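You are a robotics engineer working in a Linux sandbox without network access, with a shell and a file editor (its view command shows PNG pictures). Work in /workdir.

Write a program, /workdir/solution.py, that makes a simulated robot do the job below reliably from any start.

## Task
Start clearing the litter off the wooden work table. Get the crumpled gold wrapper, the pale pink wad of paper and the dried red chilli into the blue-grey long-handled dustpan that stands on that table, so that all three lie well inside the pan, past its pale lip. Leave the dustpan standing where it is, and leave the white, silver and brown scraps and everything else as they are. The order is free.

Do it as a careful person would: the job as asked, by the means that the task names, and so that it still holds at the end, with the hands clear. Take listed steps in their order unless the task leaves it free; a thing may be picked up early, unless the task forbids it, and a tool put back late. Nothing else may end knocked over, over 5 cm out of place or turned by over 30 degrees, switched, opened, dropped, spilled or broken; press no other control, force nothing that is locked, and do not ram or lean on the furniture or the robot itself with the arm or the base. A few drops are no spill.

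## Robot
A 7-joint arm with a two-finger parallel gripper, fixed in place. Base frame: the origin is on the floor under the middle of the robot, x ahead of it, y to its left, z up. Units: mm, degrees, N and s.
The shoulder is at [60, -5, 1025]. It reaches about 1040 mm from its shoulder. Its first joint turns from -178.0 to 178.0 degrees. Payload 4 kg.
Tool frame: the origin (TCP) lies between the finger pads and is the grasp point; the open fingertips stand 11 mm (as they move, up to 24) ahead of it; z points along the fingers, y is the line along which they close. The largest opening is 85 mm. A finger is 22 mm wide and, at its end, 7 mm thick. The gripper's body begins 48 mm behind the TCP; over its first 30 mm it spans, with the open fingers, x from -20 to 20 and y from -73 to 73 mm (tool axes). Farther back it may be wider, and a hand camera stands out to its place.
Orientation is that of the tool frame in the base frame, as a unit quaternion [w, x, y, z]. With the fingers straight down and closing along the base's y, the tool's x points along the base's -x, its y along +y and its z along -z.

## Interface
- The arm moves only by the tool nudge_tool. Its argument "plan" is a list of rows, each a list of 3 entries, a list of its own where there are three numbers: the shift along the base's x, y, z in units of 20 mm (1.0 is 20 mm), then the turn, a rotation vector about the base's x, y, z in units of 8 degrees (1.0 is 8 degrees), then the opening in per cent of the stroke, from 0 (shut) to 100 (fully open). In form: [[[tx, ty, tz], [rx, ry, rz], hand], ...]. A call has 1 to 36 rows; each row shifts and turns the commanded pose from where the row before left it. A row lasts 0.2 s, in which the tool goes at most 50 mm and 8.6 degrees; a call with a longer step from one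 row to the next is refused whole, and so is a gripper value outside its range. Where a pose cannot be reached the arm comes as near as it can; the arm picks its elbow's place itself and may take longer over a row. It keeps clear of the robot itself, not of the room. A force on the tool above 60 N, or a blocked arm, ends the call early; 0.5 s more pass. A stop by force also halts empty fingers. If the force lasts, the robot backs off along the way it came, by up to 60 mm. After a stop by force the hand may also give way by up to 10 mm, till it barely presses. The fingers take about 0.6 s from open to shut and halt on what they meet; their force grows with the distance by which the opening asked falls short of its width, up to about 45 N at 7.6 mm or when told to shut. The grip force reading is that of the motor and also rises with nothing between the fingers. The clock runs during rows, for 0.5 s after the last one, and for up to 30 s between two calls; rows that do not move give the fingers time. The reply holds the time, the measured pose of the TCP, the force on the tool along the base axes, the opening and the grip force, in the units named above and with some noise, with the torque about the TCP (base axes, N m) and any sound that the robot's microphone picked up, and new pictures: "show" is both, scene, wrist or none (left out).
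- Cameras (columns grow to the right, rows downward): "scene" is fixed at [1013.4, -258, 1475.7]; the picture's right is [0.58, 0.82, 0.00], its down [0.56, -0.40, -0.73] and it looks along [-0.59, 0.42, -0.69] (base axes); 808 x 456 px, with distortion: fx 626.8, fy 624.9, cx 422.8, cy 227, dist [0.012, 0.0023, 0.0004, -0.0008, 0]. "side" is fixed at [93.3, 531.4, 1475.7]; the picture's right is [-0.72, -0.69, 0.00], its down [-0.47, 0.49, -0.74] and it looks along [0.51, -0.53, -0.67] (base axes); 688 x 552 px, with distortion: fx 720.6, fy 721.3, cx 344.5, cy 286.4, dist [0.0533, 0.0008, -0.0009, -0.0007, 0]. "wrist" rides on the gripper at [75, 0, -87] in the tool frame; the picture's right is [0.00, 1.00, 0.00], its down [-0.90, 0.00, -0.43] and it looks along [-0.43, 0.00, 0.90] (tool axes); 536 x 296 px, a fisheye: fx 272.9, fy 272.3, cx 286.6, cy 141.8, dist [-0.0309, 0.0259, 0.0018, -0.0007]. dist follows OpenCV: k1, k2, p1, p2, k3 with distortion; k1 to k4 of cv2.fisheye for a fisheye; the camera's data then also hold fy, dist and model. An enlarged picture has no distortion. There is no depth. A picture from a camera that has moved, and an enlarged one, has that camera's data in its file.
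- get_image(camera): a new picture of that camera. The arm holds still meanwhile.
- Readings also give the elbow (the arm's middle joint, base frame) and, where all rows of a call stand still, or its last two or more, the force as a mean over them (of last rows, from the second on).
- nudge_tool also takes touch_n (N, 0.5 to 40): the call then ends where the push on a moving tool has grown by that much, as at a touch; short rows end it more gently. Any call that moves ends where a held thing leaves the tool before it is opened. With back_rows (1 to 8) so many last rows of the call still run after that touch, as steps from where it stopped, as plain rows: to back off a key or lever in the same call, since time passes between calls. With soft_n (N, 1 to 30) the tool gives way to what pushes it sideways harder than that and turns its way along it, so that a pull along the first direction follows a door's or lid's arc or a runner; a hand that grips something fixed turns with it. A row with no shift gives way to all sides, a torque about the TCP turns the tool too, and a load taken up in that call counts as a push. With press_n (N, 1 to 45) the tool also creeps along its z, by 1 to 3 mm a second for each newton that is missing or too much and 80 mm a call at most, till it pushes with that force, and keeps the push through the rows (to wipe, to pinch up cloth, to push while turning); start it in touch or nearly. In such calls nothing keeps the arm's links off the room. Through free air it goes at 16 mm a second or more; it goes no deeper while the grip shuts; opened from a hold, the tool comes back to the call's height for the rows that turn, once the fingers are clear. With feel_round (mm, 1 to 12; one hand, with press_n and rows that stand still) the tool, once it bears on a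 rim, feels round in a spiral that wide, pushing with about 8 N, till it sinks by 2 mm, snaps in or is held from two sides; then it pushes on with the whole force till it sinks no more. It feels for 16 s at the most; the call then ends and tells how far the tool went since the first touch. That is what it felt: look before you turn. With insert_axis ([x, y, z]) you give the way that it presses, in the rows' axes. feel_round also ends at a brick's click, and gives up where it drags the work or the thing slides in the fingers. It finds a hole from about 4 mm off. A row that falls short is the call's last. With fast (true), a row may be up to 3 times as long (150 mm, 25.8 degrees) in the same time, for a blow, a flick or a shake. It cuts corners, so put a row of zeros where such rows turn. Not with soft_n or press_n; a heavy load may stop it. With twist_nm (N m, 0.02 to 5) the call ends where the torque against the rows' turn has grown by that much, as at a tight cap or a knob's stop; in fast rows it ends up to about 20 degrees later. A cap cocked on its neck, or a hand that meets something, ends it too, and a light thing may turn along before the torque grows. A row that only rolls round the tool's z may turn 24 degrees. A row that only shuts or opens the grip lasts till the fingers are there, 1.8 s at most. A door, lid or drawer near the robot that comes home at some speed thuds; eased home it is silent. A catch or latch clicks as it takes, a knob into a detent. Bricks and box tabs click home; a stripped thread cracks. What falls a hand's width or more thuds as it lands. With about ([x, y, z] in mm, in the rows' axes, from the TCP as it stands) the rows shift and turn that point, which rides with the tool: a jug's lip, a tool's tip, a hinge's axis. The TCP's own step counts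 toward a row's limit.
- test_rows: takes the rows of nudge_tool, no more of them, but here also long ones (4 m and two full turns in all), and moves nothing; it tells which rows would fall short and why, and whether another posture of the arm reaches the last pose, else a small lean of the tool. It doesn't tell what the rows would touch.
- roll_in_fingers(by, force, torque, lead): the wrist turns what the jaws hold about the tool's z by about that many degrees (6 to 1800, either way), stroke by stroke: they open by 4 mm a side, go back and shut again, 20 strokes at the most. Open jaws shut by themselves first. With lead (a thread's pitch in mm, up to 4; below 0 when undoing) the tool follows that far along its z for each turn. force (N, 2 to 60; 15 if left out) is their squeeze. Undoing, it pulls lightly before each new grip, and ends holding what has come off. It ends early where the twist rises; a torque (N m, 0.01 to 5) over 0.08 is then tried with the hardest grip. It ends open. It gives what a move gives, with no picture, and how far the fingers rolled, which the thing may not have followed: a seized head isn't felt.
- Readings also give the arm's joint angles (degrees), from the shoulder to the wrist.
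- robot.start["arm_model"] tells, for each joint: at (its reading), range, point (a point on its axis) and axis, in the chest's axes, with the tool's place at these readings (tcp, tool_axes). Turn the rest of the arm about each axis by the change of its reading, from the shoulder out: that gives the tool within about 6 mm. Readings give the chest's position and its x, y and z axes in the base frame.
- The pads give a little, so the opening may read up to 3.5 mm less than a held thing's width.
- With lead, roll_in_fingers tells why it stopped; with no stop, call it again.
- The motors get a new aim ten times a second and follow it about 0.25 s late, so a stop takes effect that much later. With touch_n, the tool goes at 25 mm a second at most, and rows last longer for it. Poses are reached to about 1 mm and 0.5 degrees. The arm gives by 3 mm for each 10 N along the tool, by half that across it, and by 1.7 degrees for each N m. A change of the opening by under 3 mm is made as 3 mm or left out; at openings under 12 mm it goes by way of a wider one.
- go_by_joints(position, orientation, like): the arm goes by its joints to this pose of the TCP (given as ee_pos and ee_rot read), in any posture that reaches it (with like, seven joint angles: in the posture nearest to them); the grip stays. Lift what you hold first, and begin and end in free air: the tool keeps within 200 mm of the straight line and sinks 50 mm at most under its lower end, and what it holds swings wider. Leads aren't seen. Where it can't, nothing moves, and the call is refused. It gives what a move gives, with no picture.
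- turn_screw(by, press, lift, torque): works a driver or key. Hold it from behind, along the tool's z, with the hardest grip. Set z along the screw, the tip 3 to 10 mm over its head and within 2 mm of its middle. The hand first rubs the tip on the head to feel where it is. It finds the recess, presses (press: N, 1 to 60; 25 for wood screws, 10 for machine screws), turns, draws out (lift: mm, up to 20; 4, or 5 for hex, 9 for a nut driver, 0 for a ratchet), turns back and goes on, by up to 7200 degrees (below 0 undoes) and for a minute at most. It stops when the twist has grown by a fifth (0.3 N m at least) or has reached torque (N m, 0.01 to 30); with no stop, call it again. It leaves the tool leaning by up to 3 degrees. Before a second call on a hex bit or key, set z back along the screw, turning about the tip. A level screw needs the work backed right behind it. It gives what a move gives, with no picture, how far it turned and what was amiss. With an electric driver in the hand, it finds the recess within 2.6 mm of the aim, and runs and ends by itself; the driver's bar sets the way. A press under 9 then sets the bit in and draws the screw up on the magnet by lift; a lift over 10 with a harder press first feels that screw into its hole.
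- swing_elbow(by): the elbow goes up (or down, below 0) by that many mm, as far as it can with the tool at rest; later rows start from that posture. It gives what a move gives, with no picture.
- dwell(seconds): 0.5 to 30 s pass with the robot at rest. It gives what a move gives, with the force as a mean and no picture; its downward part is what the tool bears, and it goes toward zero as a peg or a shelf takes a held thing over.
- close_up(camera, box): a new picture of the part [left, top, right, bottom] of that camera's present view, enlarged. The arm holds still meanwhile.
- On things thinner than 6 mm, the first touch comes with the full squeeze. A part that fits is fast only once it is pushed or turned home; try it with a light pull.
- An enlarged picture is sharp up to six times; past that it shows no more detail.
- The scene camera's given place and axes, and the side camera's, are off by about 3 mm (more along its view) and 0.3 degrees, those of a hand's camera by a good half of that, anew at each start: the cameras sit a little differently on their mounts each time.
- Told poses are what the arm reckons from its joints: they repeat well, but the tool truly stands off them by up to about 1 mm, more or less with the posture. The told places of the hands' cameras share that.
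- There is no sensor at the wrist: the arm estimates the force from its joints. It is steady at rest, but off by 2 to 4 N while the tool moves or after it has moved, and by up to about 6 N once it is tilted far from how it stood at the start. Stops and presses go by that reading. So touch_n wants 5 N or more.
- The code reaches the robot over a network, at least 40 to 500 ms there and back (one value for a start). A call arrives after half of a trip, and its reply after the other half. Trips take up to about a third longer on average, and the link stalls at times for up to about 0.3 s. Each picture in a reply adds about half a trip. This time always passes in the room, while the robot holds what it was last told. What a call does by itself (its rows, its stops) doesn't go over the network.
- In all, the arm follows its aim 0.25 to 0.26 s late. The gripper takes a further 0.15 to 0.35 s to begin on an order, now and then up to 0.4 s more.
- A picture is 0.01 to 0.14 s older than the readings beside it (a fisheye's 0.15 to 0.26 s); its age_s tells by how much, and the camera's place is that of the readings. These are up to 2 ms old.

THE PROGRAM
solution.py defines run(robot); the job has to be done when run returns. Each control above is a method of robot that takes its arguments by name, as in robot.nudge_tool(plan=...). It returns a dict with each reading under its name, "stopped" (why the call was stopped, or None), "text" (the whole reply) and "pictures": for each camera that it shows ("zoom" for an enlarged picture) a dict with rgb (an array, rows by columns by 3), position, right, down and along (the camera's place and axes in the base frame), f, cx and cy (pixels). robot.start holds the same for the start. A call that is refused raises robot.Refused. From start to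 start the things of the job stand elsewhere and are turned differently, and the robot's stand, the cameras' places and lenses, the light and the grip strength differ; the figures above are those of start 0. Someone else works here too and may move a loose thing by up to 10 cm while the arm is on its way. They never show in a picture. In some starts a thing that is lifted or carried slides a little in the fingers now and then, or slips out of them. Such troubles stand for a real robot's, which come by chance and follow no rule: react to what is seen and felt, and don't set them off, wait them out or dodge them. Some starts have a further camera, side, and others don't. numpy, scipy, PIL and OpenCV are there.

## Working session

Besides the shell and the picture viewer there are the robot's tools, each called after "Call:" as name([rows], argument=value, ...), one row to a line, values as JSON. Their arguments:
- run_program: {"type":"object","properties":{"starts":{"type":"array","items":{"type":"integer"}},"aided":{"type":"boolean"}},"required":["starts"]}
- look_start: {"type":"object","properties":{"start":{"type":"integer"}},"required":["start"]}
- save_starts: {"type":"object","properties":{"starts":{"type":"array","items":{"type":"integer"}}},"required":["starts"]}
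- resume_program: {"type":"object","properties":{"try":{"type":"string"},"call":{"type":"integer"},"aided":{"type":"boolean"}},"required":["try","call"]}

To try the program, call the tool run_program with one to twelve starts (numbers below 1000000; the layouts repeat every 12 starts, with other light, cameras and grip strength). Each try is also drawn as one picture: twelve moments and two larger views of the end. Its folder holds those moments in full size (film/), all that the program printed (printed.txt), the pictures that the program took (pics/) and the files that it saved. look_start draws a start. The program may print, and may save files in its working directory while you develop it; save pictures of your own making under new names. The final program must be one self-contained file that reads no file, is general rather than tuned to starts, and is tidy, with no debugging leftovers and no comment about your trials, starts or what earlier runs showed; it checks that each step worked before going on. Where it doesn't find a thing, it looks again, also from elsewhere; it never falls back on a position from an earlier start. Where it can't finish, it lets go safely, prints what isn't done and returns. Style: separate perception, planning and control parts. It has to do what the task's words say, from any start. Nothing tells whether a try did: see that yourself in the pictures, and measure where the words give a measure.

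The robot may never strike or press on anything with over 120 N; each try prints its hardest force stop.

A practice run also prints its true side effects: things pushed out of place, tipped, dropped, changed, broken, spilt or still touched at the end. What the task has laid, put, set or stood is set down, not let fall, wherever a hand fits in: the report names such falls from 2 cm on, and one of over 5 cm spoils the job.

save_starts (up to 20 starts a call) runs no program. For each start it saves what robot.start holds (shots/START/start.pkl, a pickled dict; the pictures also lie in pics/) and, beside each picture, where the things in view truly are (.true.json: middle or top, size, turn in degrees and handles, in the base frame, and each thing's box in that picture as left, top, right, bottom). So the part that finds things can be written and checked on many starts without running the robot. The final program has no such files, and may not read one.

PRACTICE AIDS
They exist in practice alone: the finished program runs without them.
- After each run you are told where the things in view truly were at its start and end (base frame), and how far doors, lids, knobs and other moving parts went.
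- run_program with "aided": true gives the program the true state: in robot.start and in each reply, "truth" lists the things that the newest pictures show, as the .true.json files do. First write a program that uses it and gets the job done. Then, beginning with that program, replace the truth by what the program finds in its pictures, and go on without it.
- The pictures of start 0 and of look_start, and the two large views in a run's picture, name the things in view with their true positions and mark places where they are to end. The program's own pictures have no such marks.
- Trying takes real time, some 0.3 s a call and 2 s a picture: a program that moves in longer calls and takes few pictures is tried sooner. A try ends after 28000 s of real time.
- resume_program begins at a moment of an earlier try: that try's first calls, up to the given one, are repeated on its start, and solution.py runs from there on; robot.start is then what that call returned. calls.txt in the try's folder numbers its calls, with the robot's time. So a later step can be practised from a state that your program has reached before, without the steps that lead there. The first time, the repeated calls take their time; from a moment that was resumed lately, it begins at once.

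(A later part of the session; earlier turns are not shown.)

Call:
run_program(starts=[0])

```text
start 0: the program ran to its end; ended at 558 s after 329 calls; force stops 0; side effects: table bin was pushed out of place; picture: runs/007_start0/film.png
truly, at the start (base frame, mm): paper wad middle [665.0, 6.0, 793.0], turned -177.0 degrees; blue dustpan top [636.0, 325.0, 783.0], turned -45.0 degrees; toffee wrapper middle [515.0, 108.0, 791.0], turned -127.0 degrees; dried chilli middle [448.0, 119.0, 786.0], turned -138.0 degrees
truly, at the end (base frame, mm): paper wad middle [570.0, 323.0, 796.0], turned 155.0 degrees; blue dustpan top [635.0, 321.0, 783.0], turned -44.0 degrees; toffee wrapper middle [698.0, 278.0, 794.0], turned -71.0 degrees; dried chilli middle [621.0, 288.0, 789.0], turned -93.0 degrees; blue dustpan middle [667.0, 354.0, 1223.0], turned -44.0 degrees; foil shred middle [495.0, 453.0, 783.0], turned -68.0 degrees; bristles middle [729.0, 507.0, 810.0], turned to -0.9 degrees (shut -50.0, open 50.0); grey bin lid button middle [600.0, 645.0, 1079.0], slid to -0.0 (shut 0.0, open 4.0); bristles middle [729.0, 508.0, 790.0], turned to 0.0 degrees (shut -50.0, open 50.0); seed husk middle [799.0, 191.0, 783.0], turned 73.0 degrees; paper wad middle [368.0, 495.0, 796.0], turned 10.0 degrees; bristles middle [769.0, 548.0, 810.0], turned to -0.9 degrees (shut -50.0, open 50.0); bristles middle [769.0, 548.0, 790.0], turned to 0.0 degrees (shut -50.0, open 50.0); paper scrap middle [788.0, 53.0, 781.0], its own corners [[814.0, 44.0, 780.0], [802.0, 66.0, 783.0], [768.0, 80.0, 786.0], [776.0, 26.0, 780.0]], 100% lying open; bristles middle [810.0, 588.0, 810.0], turned to -0.9 degrees (shut -50.0, open 50.0); paper wad middle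 [933.0, 269.0, 797.0], turned 135.0 degrees
truly, parts that move: bristles turns from -50 (shut) to 50 (open) degrees: -0.9 at the start, -0.9 to -0.9 on the way, -0.9 at the end; bristles turns from -50 (shut) to 50 (open) degrees: 0 at the start, 0 to 0 on the way, 0 at the end; grey bin lid button slides from 0 (shut) to 4 (open) mm: -0 at the start, -0 to -0 on the way, -0 at the end; left work table drawer slides from 0 (shut) to 330 (open) mm: 0 at the start, 0 to 0 on the way, 0 at the end; bristles turns from -50 (shut) to 50 (open) degrees: -0.9 at the start, -0.9 to -0.9 on the way, -0.9 at the end; bristles turns from -50 (shut) to 50 (open) degrees: 0 at the start, 0 to 0 on the way, 0 at the end; bristles turns from -50 (shut) to 50 (open) degrees: -0.9 at the start, -0.9 to -0.9 on the way, -0.9 at the end; bristles turns from -50 (shut) to 50 (open) degrees: 0 at the start, 0 to 0 on the way, 0 at the end
9256261374378214 False
DBG travel 0 [ 5.40e+02  5.00e+02  1.02e+03  1.00e+00 -1.80e+01  0.00e+00] maxz 1020.0
DBG travel 0 [ 540.  360. 1020.   -8.  -18.    0.] maxz 1020.0
DBG travel 0 [ 740.  240. 1020.    4.  -18.    0.] maxz 1021.0
DBG travel 0 [340. 500. 950.  76.  -9. -16.] maxz 1020.0
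DBG travel 0 [ 280.  640. 1020.   86.   -9.  -16.] maxz 1020.0
DBG travel 0 [ 400.  360. 1020.   92.    0.    0.] maxz 1020.0
DBG travel 0 [ 600.  160. 1020.   91.    0.    0.] maxz 1021.0
DBG travel 0 [ 740.  160. 1020.   88.  -18.    0.] maxz 1020.0
DBG travel 0 [ 200.  440. 1020.   87.    9.  -16.] maxz 1020.0
DBG travel 0 [ 400.  160. 1020.   70.    0.    0.] maxz 1020.0
DBG travel 0 [ 260.  360. 1020.   76.    0.    0.] maxz 1020.0
DBG travel 0 [ 540.  -40. 1020.   70.    0.    0.] maxz 1020.0
DBG travel 0 [ 740.  -40. 1020.   42.  -18.    0.] maxz 1020.0
DBG travel 0 [ 740. -240. 1020.   26.  -18.    0.] maxz 1021.0
pink wad: there is no safe way there
DBG track scene Pan(x=np.float64(632.5907082213627), y=np.float64(320.77450942114183), table=np.float64(780.3780627706603), yaw=np.float64(316.33206817084067)) 0.9331175595462334 False
DBG travel 0 [ 740. -240. 1020.   26.  -18.    0.] maxz 1020.0
DBG travel 0 [ 740. -160. 1020.    2.  -18.    0.] maxz 1021.0
DBG travel 0 [ 660. -100. 1020.    6.    0.    0.] maxz 1020.0
DBG travel 0 [ 740.  160. 1020.   88.  -18.    0.] maxz 1021.0
DBG travel 0 [ 600.  160. 1020.   91.    0.    0.] maxz 1021.0
DBG travel 0 [ 460.  100. 1020.  119.    9.  -16.] maxz 1020.0
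DBG travel 0 [ 620.  240. 1020.   98.    9.  -16.] maxz 1021.0
DBG travel 0 [ 600.  300. 1020.  104.   -9.  -16.] maxz 1020.0
DBG travel 0 [ 520.  300. 1020.  108.   -9.  -16.] maxz 1022.0
DBG travel 0 [ 540.  440. 1020.   88.   -9.  -16.] maxz 1020.0
DBG travel 0 [ 260.  360. 1020.  106.    0.    0.] maxz 1020.0
DBG travel 0 [340. 500. 950.  76.  -9. -16.] maxz 1020.0
DBG travel 0 [ 260.  500. 1020.   83.    9.  -16.] maxz 1020.0
DBG travel 0 [ 280.  640. 1020.   86.   -9.  -16.] maxz 1021.0
pink wad: there is no safe way there
DBG travel 0 [ 566.  309. 1020.   76.   -9.  -16.] maxz 1020.0
DBG pan Pan(x=np.float64(639.0314382349462), y=np.float64(320.76693810469027), table=np.float64(780.3780627706603), yaw=np.float64(317.0911241295658)) 0.6840618642998709
DBG inpan dried red chilli [ -3.75676354 -16.74544683] 0.9309440398190981 28.957211803324505
DBG inpan gold wrapper [67.03249318 11.09832779] 0.9786147627030344 17.208968157126577
Not in the dustpan: pink wad
```

```bash
cd /workdir; d=$(ls -d runs/* | tail -1); echo $d; cat $d/printed.txt | cut -c1-260
```

```text
runs/007_start0
DBG travel 0 [ 626.  249. 1028.  -21.    0.    0.] maxz 1030.0
DBG pan Pan(x=np.float64(639.225331817518), y=np.float64(324.6416161729884), table=np.float64(778.4522995195238), yaw=np.float64(314.71011434300493)) 0.7891153159409056
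DBG track scene Pan(x=np.float64(638.1782081583532), y=np.float64(319.49413043172603), table=np.float64(788.3531368945771), yaw=np.float64(314.7738433464921)) 0.8305222078709811 False
DBG travel 0 [463. 130. 812.  46.   0.   0.] maxz 1028.0
DBG look dried red chilli [467.2 138.2 794.4] 46 0.97 shift 9.5 0 w 16 cost 1.9 238
DBG travel 0 [466. 139. 812.  46.   0.   0.] maxz 888.0
DBG look dried red chilli [466.2 137.1 794.4] 46 1.0 shift 1.4 1 w 12 cost 1.4 147
DBG felt 780.094597499511 True [ 4.666e+02  1.390e+02  8.027e+02  4.550e+01 -0.000e+00 -3.000e-01]
DBG grip 13.6 [ 4.666e+02  1.391e+02  8.052e+02  4.550e+01 -1.000e-01 -3.000e-01]
DBG track scene Pan(x=np.float64(632.4254591022993), y=np.float64(326.5286538686548), table=np.float64(780.0945974995109), yaw=np.float64(315.1990268070646)) 0.9408497380691676 False
DBG travel 0 [621. 320. 808.  89.  -5.   0.] maxz 853.0
DBG track scene Pan(x=np.float64(644.0679702647462), y=np.float64(315.0768615184109), table=np.float64(780.0945974995109), yaw=np.float64(315.3468153809962)) 0.8499061350406983 False
DBG drop [-12. -12.] [-0.5  0.5 -0.3 -0.  -0.3 -0.2] 13.6 [ 21.7  56.9 -20.9  63.1  23.5  59.2  44.4]
DBG track scene Pan(x=np.float64(642.0111670303168), y=np.float64(316.9284520377489), table=np.float64(780.0945974995109), yaw=np.float64(315.3783598823446)) 0.8739478840399443 False
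DBG travel 0 [511. 110. 803.  68.   0.   0.] maxz 878.0
DBG look gold wrapper [512.  115.7 792.1] 69 0.98 shift 6.3 9 w 46 cost 4.7 151
DBG travel 0 [514. 114. 804.  59.   0.   0.] maxz 879.0
DBG look gold wrapper [513.8 114.9 792.1] 72 0.98 shift 1.9 3 w 34 cost 3.5 114
DBG felt 780.3493970164049 True [ 5.148e+02  1.148e+02  7.992e+02  5.920e+01 -1.000e-01 -1.000e-01]
DBG grip 33.1 [ 5.146e+02  1.147e+02  8.073e+02  5.920e+01 -1.000e-01 -1.000e-01]
DBG track scene Pan(x=np.float64(633.2392953691117), y=np.float64(325.94957277521826), table=np.float64(780.3493970164047), yaw=np.float64(315.13794489777223)) 0.9331335894877191 False
DBG travel 0 [680. 295. 811. 119.  -5.  -5.] maxz 856.0
DBG drop [48. 12.] [-0.3 -0.2  0.9 -0.1 -0.   0.1] 29.9 [ 13.3  62.4 -29.6  53.1  26.8  63.2  81. ]
DBG travel 0 [661.   5. 804. -13.   0.   0.] maxz 892.0
DBG look pink wad [668.1  -1.6 793.3] 136 0.76 shift 9.9 31 w 27 cost 3.3 123
DBG travel 0 [669.  -1. 803. -34.   0.   0.] maxz 879.0
DBG look pink wad [665.5   5.8 793.3] 167 0.86 shift 7.8 31 w 40 cost 4.1 12
DBG travel 0 [665.   5. 804. -13.   0.   0.] maxz 879.0
DBG look pink wad [668.2  -1.5 793.3] 134 0.78 shift 7.8 33 w 30 cost 3.1 85
DBG travel 0 [669.  -1. 803. -26.   0.   0.] maxz 879.0
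DBG look pink wad [666.2   2.3 793.3] 145 0.86 shift 4.3 11 w 42 cost 4.7 43
DBG travel 0 [665.   1. 804. -35.   0.   0.] maxz 879.0
DBG look pink wad [664.9   4.9 793.3] 167 0.91 shift 2.9 22 w 36 cost 3.6 13
DBG felt 780.3780627706602 True [ 6.654e+02  9.000e-01  7.987e+02 -3.570e+01  3.000e-01 -2.000e-01]
DBG grip 24.4 [ 6.658e+02  1.300e+00  8.074e+02 -3.570e+01  2.000e-01 -2.000e-01]
DBG track scene Pan(x=np.float64(634.1157982831995), y=np.float64(325.089721031399), table=np.float64(780.3780627706603), yaw=np.float64(315.11330871309565)) 0.9337624161714537 False
DBG travel 0 [578. 328. 810. -31.   0.   0.] maxz 855.0
DBG track scene Pan(x=np.float64(637.0850411494348), y=np.float64(321.9448417802264), table=np.float64(780.3780627706603), yaw=np.float64(315.5256067102999)) 0.8990546492695355 False
DBG drop [-48. -36.] [-0.4 -0.5 -3.9 -0.2 -0.1 -0.1] 19.1 [ 34.5  53.7   4.9  66.4  -4.6  59.8 -60.5]
DBG travel 0 [ 626.  249. 1020.  -21.    0.    0.] maxz 1020.0
DBG pan Pan(x=np.float64(639.433912513854), y=np.float64(324.57758792966547), table=np.float64(780.3780627706603), yaw=np.float64(314.65260598216327)) 0.7825985672533927
DBG inpan dried red chilli [ -7.71159878 -10.24818487] 0.7442937510546921 31.86666182582328
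DBG inpan gold wrapper [69.75074535 12.02478398] 0.9891913320136942 15.218268935803039
DBG track scene Pan(x=np.float64(636.3075687278268), y=np.float64(323.0085685856944), table=np.float64(780.3780627706603), yaw=np.float64(314.71774908277587)) 0.8005031074436416 False
DBG travel 0 [ 540.  360. 1020.   -8.  -18.    0.] maxz 1021.0
DBG travel 0 [571. 332. 807. -25.   0.   0.] maxz 1020.0
pink wad: it isn't where it was seen
DBG track scene Pan(x=np.float64(637.8542476492311), y=np.float64(320.56054632112233), table=np.float64(780.3780627706603), yaw=np.float64(315.4952546042419)) 0.8928841902923281 False
DBG travel 0 [ 540.  360. 1020.   -8.  -18.    0.] maxz 1020.0
DBG travel 0 [571. 332. 807. -26.   0.   0.] maxz 1020.0
pink wad: it isn't where it was seen
DBG track scene Pan(x=np.float64(636.979532346165), y=np.float64(322.02933073993626), table=np.float64(780.3780627706603), yaw=np.float64(315.46276964262614)) 0.8917634309453881 False
DBG travel 0 [ 540.  360. 1020.   -8.  -18.    0.] maxz 1020.0
DBG travel 0 [ 5.40e+02  5.00e+02  1.02e+03  1.00e+00 -1.80e+01  0.00e+00] maxz 1021.0
DBG travel 0 [ 400.  300. 1020.   26.  -18.    0.] maxz 1020.0
DBG travel 0 [ 740.  240. 1020.    4.  -18.    0.] maxz 1020.0
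DBG travel 0 [ 600.  100. 1020.   -5.   -9.  -16.] maxz 1020.0
DBG travel 0 [340. 500. 950.  76.  -9. -16.] maxz 1021.0
DBG travel 0 [ 400.  160. 1020.   70.    0.    0.] maxz 1020.0
DBG travel 0 [ 740.  160. 1020.   88.  -18.    0.] maxz 1020.0
DBG travel 0 [ 260.  360. 1020.  106.    0.    0.] maxz 1020.0
DBG travel 0 [ 280.  640. 1020.   86.   -9.  -16.] maxz 1020.0
DBG travel 0 [ 200.  560. 1020.   91.    0.    0.] maxz 1020.0
DBG travel 0 [ 540.  -40. 1020.   70.    0.    0.] maxz 1021.0
DBG travel 0 [ 740.  -40. 1020.   42.  -18.    0.] maxz 1020.0
DBG travel 0 [ 740. -240. 1020.   26.  -18.    0.] maxz 1021.0
DBG travel 0 [570. 330. 807. -23.   0.   0.] maxz 1020.0
pink wad: it isn't where it was seen
DBG track scene Pan(x=np.float64(636.2335185801037), y=np.float64(322.6063934064008), table=np.float64(780.3780627706603), yaw=np.float64(315.4431026325262)) 0.8901799208980927 False
DBG travel 0 [ 540.  360. 1020.   -8.  -18.    0.] maxz 1020.0
DBG travel 0 [ 400.  300. 1020.  -34.  -18.    0.] maxz 1022.0
DBG travel 0 [ 5.40e+02  5.00e+02  1.02e+03  1.00e+00 -1.80e+01  0.00e+00] maxz 1020.0
DBG travel 0 [ 600.  220. 1020.  -23.  -18.    0.] maxz 1020.0
DBG travel 0 [ 740.  240. 1020.    4.  -18.    0.] maxz 1021.0
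DBG travel 0 [340. 500. 950.  76.  -9. -16.] maxz 1020.0
DBG travel 0 [ 400.  160. 1020.   70.    0.    0.] maxz 1020.0
DBG travel 0 [ 740.  160. 1020.   88.  -18.    0.] maxz 1020.0
DBG travel 0 [ 260.  360. 1020.  106.    0.    0.] maxz 1020.0
DBG travel 0 [ 200.  440. 1020.   87.    9.  -16.] maxz 1020.0
DBG travel 0 [ 280.  640. 1020.   86.   -9.  -16.] maxz 1021.0
DBG travel 0 [ 540.  -40. 1020.   70.    0.    0.] maxz 1021.0
DBG travel 0 [ 740.  -40. 1020.   42.  -18.    0.] maxz 1020.0
DBG travel 0 [ 740. -240. 1020.   26.  -18.    0.] maxz 1021.0
DBG travel 0 [717. 576. 814. -14. -25. -20.] maxz 1020.0
pink wad: the arm didn't get there: it fell short
DBG track scene Pan(x=np.float64(635.0384042268674), y=np.float64(324.14661966578683), table=np.float64(780.3780627706603), yaw=np.float64(314.8917566091025)) 0.9256261374378214 False
DBG travel 0 [ 5.40e+02  5.00e+02  1.02e+03  1.00e+00 -1.80e+01  0.00e+00] maxz 1020.0
DBG travel 0 [ 540.  360. 1020.   -8.  -18.    0.] maxz 1020.0
DBG travel 0 [ 740.  240. 1020.    4.  -18.    0.] maxz 1021.0
DBG travel 0 [340. 500. 950.  76.  -9. -16.] maxz 1020.0
DBG travel 0 [ 280.  640. 1020.   86.   -9.  -16.] maxz 1020.0
DBG travel 0 [ 400.  360. 1020.   92.    0.    0.] maxz 1020.0
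DBG travel 0 [ 600.  160. 1020.   91.    0.    0.] maxz 1021.0
DBG travel 0 [ 740.  160. 1020.   88.  -18.    0.] maxz 1020.0
DBG travel 0 [ 200.  440. 1020.   87.    9.  -16.] maxz 1020.0
DBG travel 0 [ 400.  160. 1020.   70.    0.    0.] maxz 1020.0
DBG travel 0 [ 260.  360. 1020.   76.    0.    0.] maxz 1020.0
DBG travel 0 [ 540.  -40. 1020.   70.    0.    0.] maxz 1020.0
DBG travel 0 [ 740.  -40. 1020.   42.  -18.    0.] maxz 1020.0
DBG travel 0 [ 740. -240. 1020.   26.  -18.    0.] maxz 1021.0
pink wad: there is no safe way there
DBG track scene Pan(x=np.float64(632.5907082213627), y=np.float64(320.77450942114183), table=np.float64(780.3780627706603), yaw=np.float64(316.33206817084067)) 0.9331175595462334 False
DBG travel 0 [ 740. -240. 1020.   26.  -18.    0.] maxz 1020.0
DBG travel 0 [ 740. -160. 1020.    2.  -18.    0.] maxz 1021.0
DBG travel 0 [ 660. -100. 1020.    6.    0.    0.] maxz 1020.0
DBG travel 0 [ 740.  160. 1020.   88.  -18.    0.] maxz 1021.0
DBG travel 0 [ 600.  160. 1020.   91.    0.    0.] maxz 1021.0
DBG travel 0 [ 460.  100. 1020.  119.    9.  -16.] maxz 1020.0
DBG travel 0 [ 620.  240. 1020.   98.    9.  -16.] maxz 1021.0
DBG travel 0 [ 600.  300. 1020.  104.   -9.  -16.] maxz 1020.0
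DBG travel 0 [ 520.  300. 1020.  108.   -9.  -16.] maxz 1022.0
DBG travel 0 [ 540.  440. 1020.   88.   -9.  -16.] maxz 1020.0
DBG travel 0 [ 260.  360. 1020.  106.    0.    0.] maxz 1020.0
DBG travel 0 [340. 500. 950.  76.  -9. -16.] maxz 1020.0
DBG travel 0 [ 260.  500. 1020.   83.    9.  -16.] maxz 1020.0
DBG travel 0 [ 280.  640. 1020.   86.   -9.  -16.] maxz 1021.0
pink wad: there is no safe way there
DBG travel 0 [ 566.  309. 1020.   76.   -9.  -16.] maxz 1020.0
DBG pan Pan(x=np.float64(639.0314382349462), y=np.float64(320.76693810469027), table=np.float64(780.3780627706603), yaw=np.float64(317.0911241295658)) 0.6840618642998709
DBG inpan dried red chilli [ -3.75676354 -16.74544683] 0.9309440398190981 28.957211803324505
DBG inpan gold wrapper [67.03249318 11.09832779] 0.9786147627030344 17.208968157126577
Not in the dustpan: pink wad
```

```bash
cd /workdir; wc -l src/*.py; cat src/a_geometry.py
```

```text
  297 src/a_geometry.py
  349 src/b_perception.py
  284 src/c_planning.py
  379 src/d_control.py
 1309 total
"""Picks the gold wrapper, the pink wad and the red chilli off the table and sets them down in the dustpan.

Parts: shapes and kinematics, perception, planning, control.
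Units are mm and degrees, in the base frame unless said otherwise.

A pose is [x, y, z, heading, lean_x, lean_y]: the TCP, the compass direction of the tool's x (the
camera's side), and the angle and direction by which the wrist leans away from above the TCP.
Bodies are modelled as sets of balls, rows of [x, y, z, radius].
"""
from dataclasses import dataclass, replace
from itertools import permutations

import cv2
import numpy as np
from scipy.optimize import minimize
from scipy.spatial import cKDTree
from scipy.spatial.transform import Rotation


# ======================================================================================
# Shapes and kinematics
# ======================================================================================

@dataclass(frozen=True)
class Kind:
    """A piece of litter: its name, its height and the size of its coloured part from above."""
    name: str
    height: float
    length: float
    width: float


CHILLI = Kind("dried red chilli", 12, 72, 12)
WRAPPER = Kind("gold wrapper", 24, 60, 40)
WAD = Kind("pink wad", 26, 44, 34)
LITTER = (CHILLI, WRAPPER, WAD)
STALK = 35          # the chilli's dark stalk reaches this far past its red body

STROKE = 85.0       # widest opening of the fingers
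WRIST_BACK = 309.5  # from the TCP back to the wrist joint
UP = np.array([0.0, 0.0, 1.0])


def direction(degrees):
    """Level unit vectors in these compass directions."""
    angle = np.radians(degrees)
    return np.stack([np.cos(angle), np.sin(angle)], -1)


def bearing(vector):
    return np.degrees(np.arctan2(vector[..., 1], vector[..., 0]))


def wrap(degrees):
    return (degrees + 180) % 360 - 180


def norm(vectors):
    return np.linalg.norm(vectors, axis=-1)


def excess(value, limit=0.0):
    return np.maximum(value - limit, 0.0)


def grid(*axes):
    """All combinations of the values on these axes, one to a row."""
    return np.stack(np.meshgrid(*axes, indexing="ij"), -1).reshape(-1, len(axes)).astype(float)


def join(*columns):
    """Stacks arrays side by side along their last axis; a plain number fills a column."""
    shape = np.broadcast_shapes(*(np.shape(c)[:-1] for c in columns))
    return np.concatenate([np.broadcast_to(c, shape + (np.shape(c)[-1:] or (1,))) for c in columns], -1)


def ball_gaps(balls, others):
    """The gap from each of the balls to the nearest of the others."""
    gaps = np.full(balls.shape[:-1], np.inf)
    for other in others:
        gaps = np.minimum(gaps, norm(balls[..., :3] - other[:3]) - other[3])
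    return gaps - balls[..., 3]


def lowest(balls):
    return (balls[..., 2] - balls[..., 3]).min(-1)


def tool_axes(poses):
    """The tool's x, y and z at these poses, as the columns of matrices."""
    flat = np.reshape(poses, (-1, 6))
    x = join(direction(flat[:, 3]), 0)
    upright = np.stack([x, np.cross(-UP, x), np.broadcast_to(-UP, x.shape)], -1)
    lean = Rotation.from_rotvec(join(-flat[:, 5:6], flat[:, 4:5], 0), degrees=True).as_matrix()
    return (lean @ upright).reshape(np.shape(poses)[:-1] + (3, 3))


def backed_off(poses, distance):
    """The poses drawn back along the fingers."""
    return poses - join(distance * tool_axes(poses)[..., 2], 0, 0, 0)


def raised(poses, distance):
    return poses + np.multiply.outer(distance, [0, 0, 1, 0, 0, 0])


def from_tool(poses, balls):
    """Where balls that ride on the tool are at these poses."""
    return join(poses[..., None, :3] + balls[:, :3] @ np.swapaxes(tool_axes(poses), -1, -2), balls[:, 3:])


def to_tool(pose, balls):
    return join((balls[:, :3] - pose[:3]) @ tool_axes(pose), balls[:, 3:])


def finger_reach(opening):
    """How far the fingertips stand ahead of the TCP."""
    return np.interp(opening, [17, 30, 42, 59, 72, STROKE], [24, 23.1, 22, 18.6, 15.2, 10.5])


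def fingertips(opening):
    """The corners of the fingertips in the tool frame, as small balls."""
    return np.array([[x, side * (opening / 2 + y), finger_reach(opening) - 1.5, 1.5]
                     for side in (-1, 1) for x in (-9.5, 9.5) for y in (1.5, 5.5)])


def hand_balls(opening):
    """The fingers, the gripper's body, its cameras and the last link, in the tool frame."""
    half, tip = opening / 2, finger_reach(opening)
    finger = [(x, half + 3.5, tip - back, 7) for x in (-6, 6) for back in (7, 19)]
    finger += [(0, half + 7, tip - 32, 14), (0, half + 13, tip - 46, 19),
               (0, 36 + 0.42 * half, tip - 65, 20), (0, 42 + 0.28 * half, -68, 20)]
    body = [(0, 0, -72, 32), (0, 0, -105, 43), (0, 0, -145, 45), (0, 0, -185, 45), (0, 0, -225, 45),
            (0, 0, -265, 50), (52, 0, -105, 17), (81, 0, -100, 22), (-45, 0, -106, 30),
            (58, -30, -150, 22), (58, 0, -152, 24), (58, 30, -150, 22)]
    return np.array(finger + [(x, -y, z, r) for x, y, z, r in finger] + body, float)


class Arm:
    """The arm's kinematics, built from the model that the robot gives of itself."""

    def __init__(self, start):
        model = start["arm_model"]
        axes, origin = np.array(start["chest axes"]), np.array(start["chest position"])
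        self.zero = np.array(model["at"])
        self.limits = np.array(model["range"])
        self.points = np.array(model["point"]) @ axes + origin
        self.axes = np.array(model["axis"]) @ axes
        self.axes /= norm(self.axes)[:, None]
        self.tcp = np.array(model["tcp"]) @ axes + origin
        self.tool = (np.array(model["tool_axes"]) @ axes).T
        self.shoulder = np.array([*self.points[0, :2], self.points[1, 2]])
        self.upper = norm(self.points[3] - self.points[1])
        self.fore = norm(self.points[5] - self.points[3])

    def forward(self, joints):
        """The TCP, the tool's axes, and a point and the direction of each joint's axis."""
        turns = Rotation.from_rotvec(self.axes * (joints - self.zero)[:, None], degrees=True).as_matrix()
        turn, shift, points, axes = np.eye(3), np.zeros(3), [], []
        for point, axis, own in zip(self.points, self.axes, turns):
            points.append(turn @ point + shift)
            axes.append(turn @ axis)
            turn, shift = turn @ own, turn @ (point - own @ point) + shift
        return turn @ self.tcp + shift, turn @ self.tool, np.array(points), np.array(axes)

    def track(self, joints, path):
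        """The joint angles and elbow places that the arm takes along a path, by least joint motion."""
        angles, elbows = [], []
        for position, wanted in zip(path[:, :3], tool_axes(path)):
            for _ in range(2):
                tcp, tool, points, axes = self.forward(joints)
                error = np.r_[(position - tcp) / 1000, Rotation.from_matrix(wanted @ tool.T).as_rotvec()]
                jacobian = np.r_[np.cross(axes, tcp - points).T / 1000, axes.T]
                step = jacobian.T @ np.linalg.solve(jacobian @ jacobian.T + 1e-5 * np.eye(6), error)
                joints = joints + np.degrees(step)
            angles.append(joints)
            elbows.append(points[3])
        return np.array(angles), np.array(elbows)

    def upright_elbow(self, wrists):
        """Where the elbow is when it stands straight above the line from shoulder to wrist."""
        span = norm(wrists - self.shoulder)[..., None]
        along = (wrists - self.shoulder) / span
        across = UP - along * along[..., 2:]
        foot = (span ** 2 + self.upper ** 2 - self.fore ** 2) / (2 * span)
        rise = np.sqrt(excess(self.upper ** 2 - foot ** 2))
        return self.shoulder + along * foot + across / norm(across)[..., None] * rise

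    def link_balls(self, elbows, wrists):
        """The upper arm and the forearm."""
        elbows, wrists = elbows[..., None, :], wrists[..., None, :]
        upper = self.shoulder + np.linspace(0, 1, 9)[:, None] * (elbows - self.shoulder)
        fore = elbows + np.linspace(0, 1, 8)[1:, None] * (wrists - elbows)
        radii = np.array([62, 56, 52, 50, 50, 50, 52, 58, 64, 58, 52, 46, 46, 48, 52, 58], float)
        return join(np.concatenate([upper, fore], -2), radii[:, None])

    def facing(self, poses):
        """The compass direction in which the arm stretches out to these poses."""
        return bearing(wrist_of(poses) - self.shoulder)


def wrist_of(poses):
    return backed_off(poses, WRIST_BACK)[..., :3]


@dataclass(frozen=True)
class Pan:
    """The dustpan's place. Its own frame: origin on the table under the label, x across, y inward."""
    x: float
    y: float
    table: float
    yaw: float

    FLOOR = 3           # height of its floor over the table
    HALF_WIDTH = 135
    LIP_FRONT = -128.5
    LIP_BACK = -96
    BACK = 140

    def to_base(self, rows):
        """Points or balls, from the pan's frame to the base frame."""
        level = rows[..., :1] * direction(self.yaw) + rows[..., 1:2] * direction(self.yaw + 90)
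        return join(level + (self.x, self.y), rows[..., 2:3] + self.table, rows[..., 3:])

    def local(self, points):
        offset = points[..., :2] - (self.x, self.y)
        return np.stack([offset @ direction(self.yaw), offset @ direction(self.yaw + 90)], -1)

    def covers(self, points, margin=0.0):
        x, y = np.moveaxis(self.local(points), -1, 0)
        return (abs(x) < self.HALF_WIDTH + margin) & (y > self.LIP_FRONT - margin) & (y < self.BACK + margin)

    def ground(self, point):
        """The height of what lies under this point: the pan's floor or the table."""
        return self.table + self.FLOOR * float(self.covers(point, -10))

    def depth_inside(self, balls):
        """How far the outermost of these balls lies within the flat floor behind the lip."""
        x, y = np.moveaxis(self.local(balls), -1, 0)
        return (np.minimum(110 - abs(x), -self.LIP_BACK - abs(y)) - balls[..., 3]).min(-1)

    def rim(self):
        """Balls along the top edge of the side walls, the back wall and its comb."""
        corners = np.array([[132, -112, 12], [132, -50, 53], [132, 0, 76], [130, 50, 92], [126, 95, 101],
                            [105, 122, 106], [60, 122, 110], [0, 122, 112]], float)
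        side = np.concatenate([np.linspace(a, b, 7) for a, b in zip(corners, corners[1:])])
        radii = np.interp(side[:, 1], [60, 122], [4, 16])
        side = join(side - UP * excess(radii, 4)[:, None], radii[:, None])
        return self.to_base(np.r_[side, side * (-1, 1, 1, 1)])

    def walls(self):
        """Balls that fill the walls from the rim down."""
        rim = self.rim()[::2]
        layers = [join(rim[:, :2], self.table + share * (rim[:, 2:3] - self.table), 14)
                  for share in (0.1, 0.3, 0.5, 0.7, 0.95)]
        return np.concatenate(layers)

    def handle(self):
        """Balls along the long handle, which leans back a little and ends in a bent grip."""
        z = np.arange(0, 890, 15.0)
        y = np.interp(z, [0, 100, 740, 886], [106, 108, 133, 180])
        radii = np.interp(z, [110, 130, 700, 800], [16, 12, 13, 45])
        return self.to_base(np.stack([0 * z, y, z, radii], -1))

    def distance_to(self, other):
        """The farthest that any corner of the pan lies from the same corner of the other."""
        corners = grid([-self.HALF_WIDTH, self.HALF_WIDTH], [self.LIP_FRONT, self.BACK], [0])
        return norm((self.to_base(corners) - other.to_base(corners))[:, :2]).max()


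@dataclass(frozen=True)
class State:
    """What the robot's readings say of the arm."""
    pose: np.ndarray
    joints: np.ndarray
    elbow: np.ndarray
    opening: float

    @staticmethod
    def read(reply, arm):
        w, x, y, z = reply["ee_rot"]
        axes = Rotation.from_quat([x, y, z, w]).as_matrix()
        back = -axes[:, 2]
        lean = direction(bearing(back)) * np.degrees(np.arccos(np.clip(back[2], -1, 1)))
        pose = np.r_[reply["ee_pos"], 0, lean]
        own_x = axes[:, 0] @ tool_axes(pose)
        joints = np.array(reply["joint angles"], float)
        # Headings aren't wrapped: they count along with the last joint, which can't turn all round.
        expected = arm.facing(pose) + joints[6]
        pose[3] = expected + wrap(-bearing(own_x) - expected)
        return State(pose, joints, np.array(reply["elbow"], float), float(reply["gripper_width"]))

    def balls(self, arm):
        return np.r_[from_tool(self.pose, hand_balls(self.opening)),
                     arm.link_balls(self.elbow, wrist_of(self.pose))]
```

```bash
cd /workdir; cat src/b_perception.py
```

```text
# ======================================================================================
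# Perception
# ======================================================================================

@dataclass(frozen=True)
class Patch:
    """A square of a level plane, cut into cells: rows run along y, columns along x."""
    x: float
    y: float
    half: float
    cell: float

    @property
    def size(self):
        return int(2 * self.half / self.cell) + 1

    def place(self, rows, columns):
        return np.stack([columns, rows], -1) * self.cell + (self.x - self.half, self.y - self.half)

    def index(self, points):
        cells = np.rint((points[..., :2] - (self.x - self.half, self.y - self.half)) / self.cell)
        cells = np.clip(cells, 0, self.size - 1).astype(int)
        return cells[..., 1], cells[..., 0]

    def points(self, z):
        return join(self.place(*np.indices((self.size, self.size))), z)

    def disc(self, radius):
        return cv2.getStructuringElement(cv2.MORPH_ELLIPSE, (2 * int(round(radius / self.cell)) + 1,) * 2)

    def opened(self, mask, radius):
        return cv2.morphologyEx(mask.astype(np.uint8), cv2.MORPH_OPEN, self.disc(radius)) > 0

    def closed(self, mask, radius):
        return cv2.morphologyEx(mask.astype(np.uint8), cv2.MORPH_CLOSE, self.disc(radius)) > 0

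    def distance(self, mask):
        """Each cell's distance from the mask."""
        return np.minimum(cv2.distanceTransform((~mask).astype(np.uint8), cv2.DIST_L2, 5), 1e4) * self.cell


def workspace(cell):
    return Patch(300, 0, 1000, cell)


def project(camera, points):
    """The pixels at which a camera sees these points, and whether they fall within its picture."""
    offset = points - camera["position"]
    x, y, z = offset @ camera["right"], offset @ camera["down"], offset @ camera["along"]
    k = camera["dist"]
    if camera["model"] == "fisheye":
        radius = np.hypot(x, y) + 1e-9
        angle = np.minimum(np.arctan2(radius, z), 1.5)
        scale = angle * np.polyval([k[3], k[2], k[1], k[0], 1], angle ** 2) / radius
        x, y, ahead = x * scale, y * scale, angle < 1.05
    else:
        x, y = x / np.maximum(z, 1), y / np.maximum(z, 1)
        square = x * x + y * y
        scale = np.polyval([k[4], k[1], k[0], 1], np.minimum(square, 2))
        x, y, ahead = (x * scale + 2 * k[2] * x * y + k[3] * (square + 2 * x * x),
                       y * scale + 2 * k[3] * x * y + k[2] * (square + 2 * y * y), (z > 1) & (square < 2))
    column, row = camera["f"] * x + camera["cx"], camera["fy"] * y + camera["cy"]
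    height, width = camera["rgb"].shape[:2]
    return column, row, ahead & (column > 1) & (column < width - 2) & (row > 1) & (row < height - 2)


def hidden(eye, points, balls):
    """Whether any of the balls stands in the line of sight from the eye to each point."""
    rays = (points - eye).astype(np.float32)
    lengths = norm(rays)
    rays /= lengths[..., None]
    covered = np.zeros(lengths.shape, bool)
    for ball in balls:
        offset = (ball[:3] - eye).astype(np.float32)
        square = float(offset @ offset - ball[3] ** 2)
        if square > 0:
            along = rays @ offset
            covered |= (along > square ** 0.5) & (along < lengths)
    return covered


class View:
    """A picture whose colours are told relative to the table's wood, which cancels light and cast.

    The channels are redness log(R/G), blueness log(B/G) and brightness log(G), all 0 on the wood.
    """

    def __init__(self, picture, robot_balls):
        self.camera = picture
        self.eye = np.array(picture["position"], float)
        self.robot_balls = robot_balls + (0, 0, 0, 3)
        red, green, blue = np.moveaxis(np.log(cv2.GaussianBlur(np.float32(picture["rgb"]), (0, 0), 0.8) + 4), -1, 0)
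        colours = np.stack([red - green, blue - green, green], -1)
        orange = colours[(abs(colours[..., 0] - 0.22) < 0.22) & (abs(colours[..., 1] + 0.38) < 0.24) & (green > 3.4)]
        self.colours = colours - np.median(orange, 0) if len(orange) > 500 else np.full_like(colours, 9)

    def sample(self, points):
        """The colours at these points, and whether the points fall within the picture."""
        column, row, inside = project(self.camera, np.reshape(points, (-1,) + points.shape[-2:]))
        colours = cv2.remap(self.colours, np.float32(column), np.float32(row), cv2.INTER_LINEAR)
        return colours.reshape(points.shape), inside.reshape(points.shape[:-1])

    def look(self, points, screens=()):
        """The colours at these points, and whether they are in sight past the robot and other screens."""
        colours, seen = self.sample(points)
        seen[seen] = ~hidden(self.eye, points[seen], [*self.robot_balls, *screens])
        return colours, seen


def hue_distance(colours, redness, blueness):
    return np.hypot(colours[..., 0] - redness, colours[..., 1] - blueness)


def is_wood(colours):
    """Bare wood, also where shade turns it bluer."""
    shade = np.clip(-0.16 * colours[..., 2], 0, 0.16)
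    return hue_distance(colours, -0.25 * shade, 0.7 * shade) < 0.11 + 0.4 * shade


def is_grey(colours):
    return hue_distance(colours, -0.28, 0.39) < 0.12


def has_colour_of(kind, colours):
    redness, blueness = colours[..., 0], colours[..., 1]
    if kind is CHILLI:
        return (redness > 0.3) & (blueness > -0.1)
    if kind is WRAPPER:
        return (redness < -0.06) & (redness > -0.3) & (redness + 0.7 * blueness < -0.085)
    return (redness + 0.7 * blueness > 0.095) & (abs(redness + 0.1) < 0.09) & (abs(blueness - 0.38) < 0.15)


# ----- the dustpan -----

PAN_PATTERN = [  # left, right, front, back, brightness against the wood; later rows lie on top
    (-135, 135, Pan.LIP_FRONT, Pan.LIP_BACK, 0.5),
    (-135, 135, Pan.LIP_BACK, Pan.BACK, -0.32),
    (-53, 53, -18, 19, -0.9),
    (-48, -23, -11, 13, 0.45),
    (-17, 45, -13, 1, 0.5),
]


def pan_pattern(local, blur):
    """The brightness and the greyness expected at points of the pan's frame."""
    def within(value, low, high):
        return 0.5 * (np.tanh((value - low) / blur) - np.tanh((value - high) / blur))

    brightness, greyness = np.zeros(local.shape[:-1]), np.zeros(local.shape[:-1])
    for left, right, front, back, level in PAN_PATTERN:
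        share = within(local[..., 0], left, right) * within(local[..., 1], front, back)
        brightness += share * (level - brightness)
        greyness += share * (1 - greyness)
    return brightness, greyness


def on_pan_pattern(local):
    """The parts of the pattern that the walls don't hide: the floor, the lip and the wood before it."""
    x, y = abs(local[..., 0]), local[..., 1]
    return ((x < 90) & (y > -150) & (y < 50)) | ((x < 155) & (y > -150) & (y < -114))


def pan_features(colours):
    return np.clip(colours[..., 2], -1, 0.8), np.clip(colours[..., 1] / 0.35, 0, 1) * (colours[..., 0] < 0.1)


def search_pan(view, table):
    """The place at which the pan's pattern best matches a view, if the table has this height."""
    area, stencil = workspace(8), Patch(0, 0, 216, 8)
    colours, seen = view.look(area.points(table + Pan.FLOOR))
    grey = is_grey(colours) & seen
    pale, wood = grey & (colours[..., 2] > 0.15), is_wood(colours) & seen
    maps = np.float32([pale, grey & ~pale, wood])
    best, found = -1.0, None
    for yaw in range(0, 360, 9):
        local = Pan(0, 0, table, yaw).local(stencil.points(0))
        brightness, greyness = pan_pattern(local, 1)
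        used, front = on_pan_pattern(local), local[..., 1] < Pan.LIP_BACK
        light, dark = used & (brightness > 0.3), used & (brightness < -0.2)
        weights = [(light & front) / (light & front).sum() + 0.7 * (light & ~front) / (light & ~front).sum(),
                   dark / dark.sum(), (used & (greyness < 0.1)) / (used & (greyness < 0.1)).sum()]
        parts = [cv2.filter2D(m, -1, np.float32(w), borderType=cv2.BORDER_CONSTANT) for m, w in zip(maps, weights)]
        score = parts[0] * (parts[1] + 0.1) * (parts[2] + 0.1)
        if score.max() > best:
            best = score.max()
            found = Pan(*area.place(*np.unravel_index(score.argmax(), score.shape)), table, yaw)
    return found


def fit_pan(view, guess, free_height=False):
    """Refines a guess of the pan's place. Gives the pan and how well its pattern matches (0 to 1)."""
    local = grid(np.arange(-154, 155, 4), np.arange(-149, 50, 3), [Pan.FLOOR])
    local = local[on_pan_pattern(local)]

    def moved(pan, step):
        return Pan(pan.x + step[0], pan.y + step[1], pan.table + sum(step[3:]), pan.yaw + step[2] / 2)

    def mismatch(step, pan, points, brightness, greyness):
        bright, grey = pan_features(view.sample(moved(pan, step).to_base(points))[0])
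        return -0.7 * correlation(bright, brightness) - 0.3 * correlation(grey, greyness)

    pan, match = guess, 0.0
    for blur in (9, 3):
        colours, seen = view.look(pan.to_base(local))
        if seen.mean() < 0.7:
            return guess, 0.0
        seen &= ~np.any([has_colour_of(kind, colours) for kind in LITTER], 0)
        simplex = np.eye(5, 4, -1) * blur if free_height else np.eye(4, 3, -1) * blur
        result = minimize(mismatch, simplex[0], (pan, local[seen], *pan_pattern(local[seen], blur)), "Nelder-Mead",
                          options={"initial_simplex": simplex, "xatol": 0.2, "fatol": 1e-3})
        pan, match = moved(pan, result.x), -result.fun
    return pan, match


def correlation(a, b):
    a, b = a - a.mean(), b - b.mean()
    return float(a @ b / (norm(a) * norm(b) + 1e-6))


PAN_MATCH = 0.8     # a pattern that matches at least this well is the pan
TABLE_HEIGHTS = (750, 850, 650)     # first guesses that span the heights of work tables


def find_pan(views, table=None):
    """Searches the views for the pan, and for the table's height unless that is given."""
    for height in TABLE_HEIGHTS if table is None else [table]:
        for view in views:
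            pan, match = fit_pan(view, search_pan(view, height), free_height=table is None)
            if match > PAN_MATCH and abs(pan.table - height) < 100:
                return pan
    return None


# ----- the litter -----

@dataclass(frozen=True)
class Sighting:
    """A piece of litter as one view shows it."""
    kind: Kind
    centre: np.ndarray  # its middle, at half its height
    axis: float         # compass direction of its length
    cells: np.ndarray   # the level places that its coloured part covers
    balls: np.ndarray
    quality: float      # 1 for a blob of just the right size, shape and surroundings


def litter_balls(kind, centre, axis, cells):
    """Balls that fill a piece of litter; the chilli's stalk is allowed for at both ends."""
    along, across = direction(axis), direction(axis + 90)
    radius = kind.height / 2
    if kind is CHILLI:
        offsets = np.linspace(-1, 1, 11)[:, None] * along * (kind.length / 2 + STALK - radius)
    else:
        rays = direction(axis + np.arange(0, 360, 45))
        extent = np.percentile((cells - centre[:2]) @ rays.T, 99, axis=0)
        offsets = np.r_[rays * excess(extent, radius)[:, None], [0 * across]]
    return join(centre[:2] + offsets, centre[2], radius)


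def find_litter(view, kind, pan, area):
    """All blobs within the area that could be this piece of litter, the likeliest first."""
    z = pan.ground(np.array([area.x, area.y])) + kind.height / 2
    points = area.points(z)
    colours, seen = view.look(points, pan.handle())
    mask = area.opened(area.closed(has_colour_of(kind, colours) & seen, 3), 2)
    count, labels, stats, _ = cv2.connectedComponentsWithStats(area.closed(mask, 5).astype(np.uint8))
    usual = 0.72 * kind.length * kind.width
    found = []
    for label in range(1, count):
        cover = stats[label, cv2.CC_STAT_AREA] * area.cell ** 2
        if not 0.2 * usual < cover < 3.5 * usual:
            continue
        blob = labels == label
        cells = points[blob][:, :2]
        spreads, axes = np.linalg.eigh(np.cov(cells.T))
        away = area.distance(blob)
        ring = (away > 3) & (away < 11)
        quality = (likeness(cover, usual, 0.8) * likeness(4 * spreads[1] ** 0.5, kind.length, 0.45)
                   * surroundings(colours[blob], colours[ring & seen], kind) * (0.5 + 0.5 * seen[ring].mean()))
        if quality > 0.2:
            centre, axis = np.r_[cells.mean(0), z], float(bearing(axes[:, 1]))
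            found.append(Sighting(kind, centre, axis, cells, litter_balls(kind, centre, axis, cells), quality))
    return sorted(found, key=lambda sighting: -sighting.quality)


def likeness(value, usual, spread):
    return float(np.exp(-0.5 * (np.log(value / usual) / spread) ** 2))


def surroundings(inside, ring, kind):
    """How much a blob looks like a thing on the table or in the pan, not a sheen or something beyond."""
    if len(ring) < 10:
        return 0.0
    ground = np.clip(np.mean(is_wood(ring) | is_grey(ring)) / 0.6, 0, 1)
    if kind is not WAD:
        return float(ground)
    # The wad is bright in blue against any ground, redder than white or silver, and not smooth.
    blue = np.percentile(inside[:, 1] + inside[:, 2], 70) - np.median(ring[:, 1] + ring[:, 2])
    hue = hue_distance(np.median(inside, 0), -0.12, 0.39)
    creases = np.subtract(*np.percentile(inside[:, 2], [85, 30]))
    return float(ground * np.interp(blue, [-0.1, 0.25], [0, 1]) * np.interp(hue, [0.05, 0.11], [1, 0])
                 * np.interp(creases, [0.06, 0.15], [0, 1]))


def table_outline(bare):
    """The table top: the convex outline of the largest stretch of bare wood."""
    contours, _ = cv2.findContours(bare.astype(np.uint8), cv2.RETR_EXTERNAL, cv2.CHAIN_APPROX_SIMPLE)
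    outline = np.zeros(bare.shape, np.uint8)
    if contours:
        cv2.fillConvexPoly(outline, cv2.convexHull(max(contours, key=cv2.contourArea)), 1)
    return outline > 0


def find_neighbours(view, sighting, pan):
    """Small balls on whatever else lies round a piece of litter, where the fingers shouldn't land."""
    area = Patch(*sighting.centre[:2], 90, 2)
    points = area.points(sighting.centre[2] - sighting.kind.height / 4)
    colours, seen = view.look(points)
    own = np.zeros(seen.shape, bool)
    own[area.index(sighting.cells)] = True
    ground = is_wood(colours) | (is_grey(colours) & pan.covers(points))
    other = seen & ~ground & (colours[..., 2] > -1) & (area.distance(own) > 7)
    other = area.opened(other & table_outline(area.opened(ground & seen, 4)), 2)
    other[1::2], other[:, 1::2] = False, False
    return join(points[other], 2)


class TableMap:
    """Where the table is and where big things stand on it, gathered from all views so far."""

    def __init__(self):
        self.area = workspace(5)
        self.seen = np.zeros((self.area.size,) * 2, bool)
        self.bare = self.seen.copy()

    def add(self, view, pan):
        colours, seen = view.look(self.area.points(pan.table), np.r_[pan.handle(), pan.walls()] + (0, 0, 0, 6))
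        self.seen |= seen
        self.bare |= seen & is_wood(colours)

    def top(self, pan):
        return table_outline(self.area.opened(self.bare, 12) | pan.covers(self.area.points(0)))

    def big_things(self, pan):
        """The stretches of the table, far wider than any scrap, that no view has shown bare."""
        covered = self.seen & ~self.bare & self.top(pan) & ~pan.covers(self.area.points(0), 15)
        return self.area.opened(covered, 42)
```

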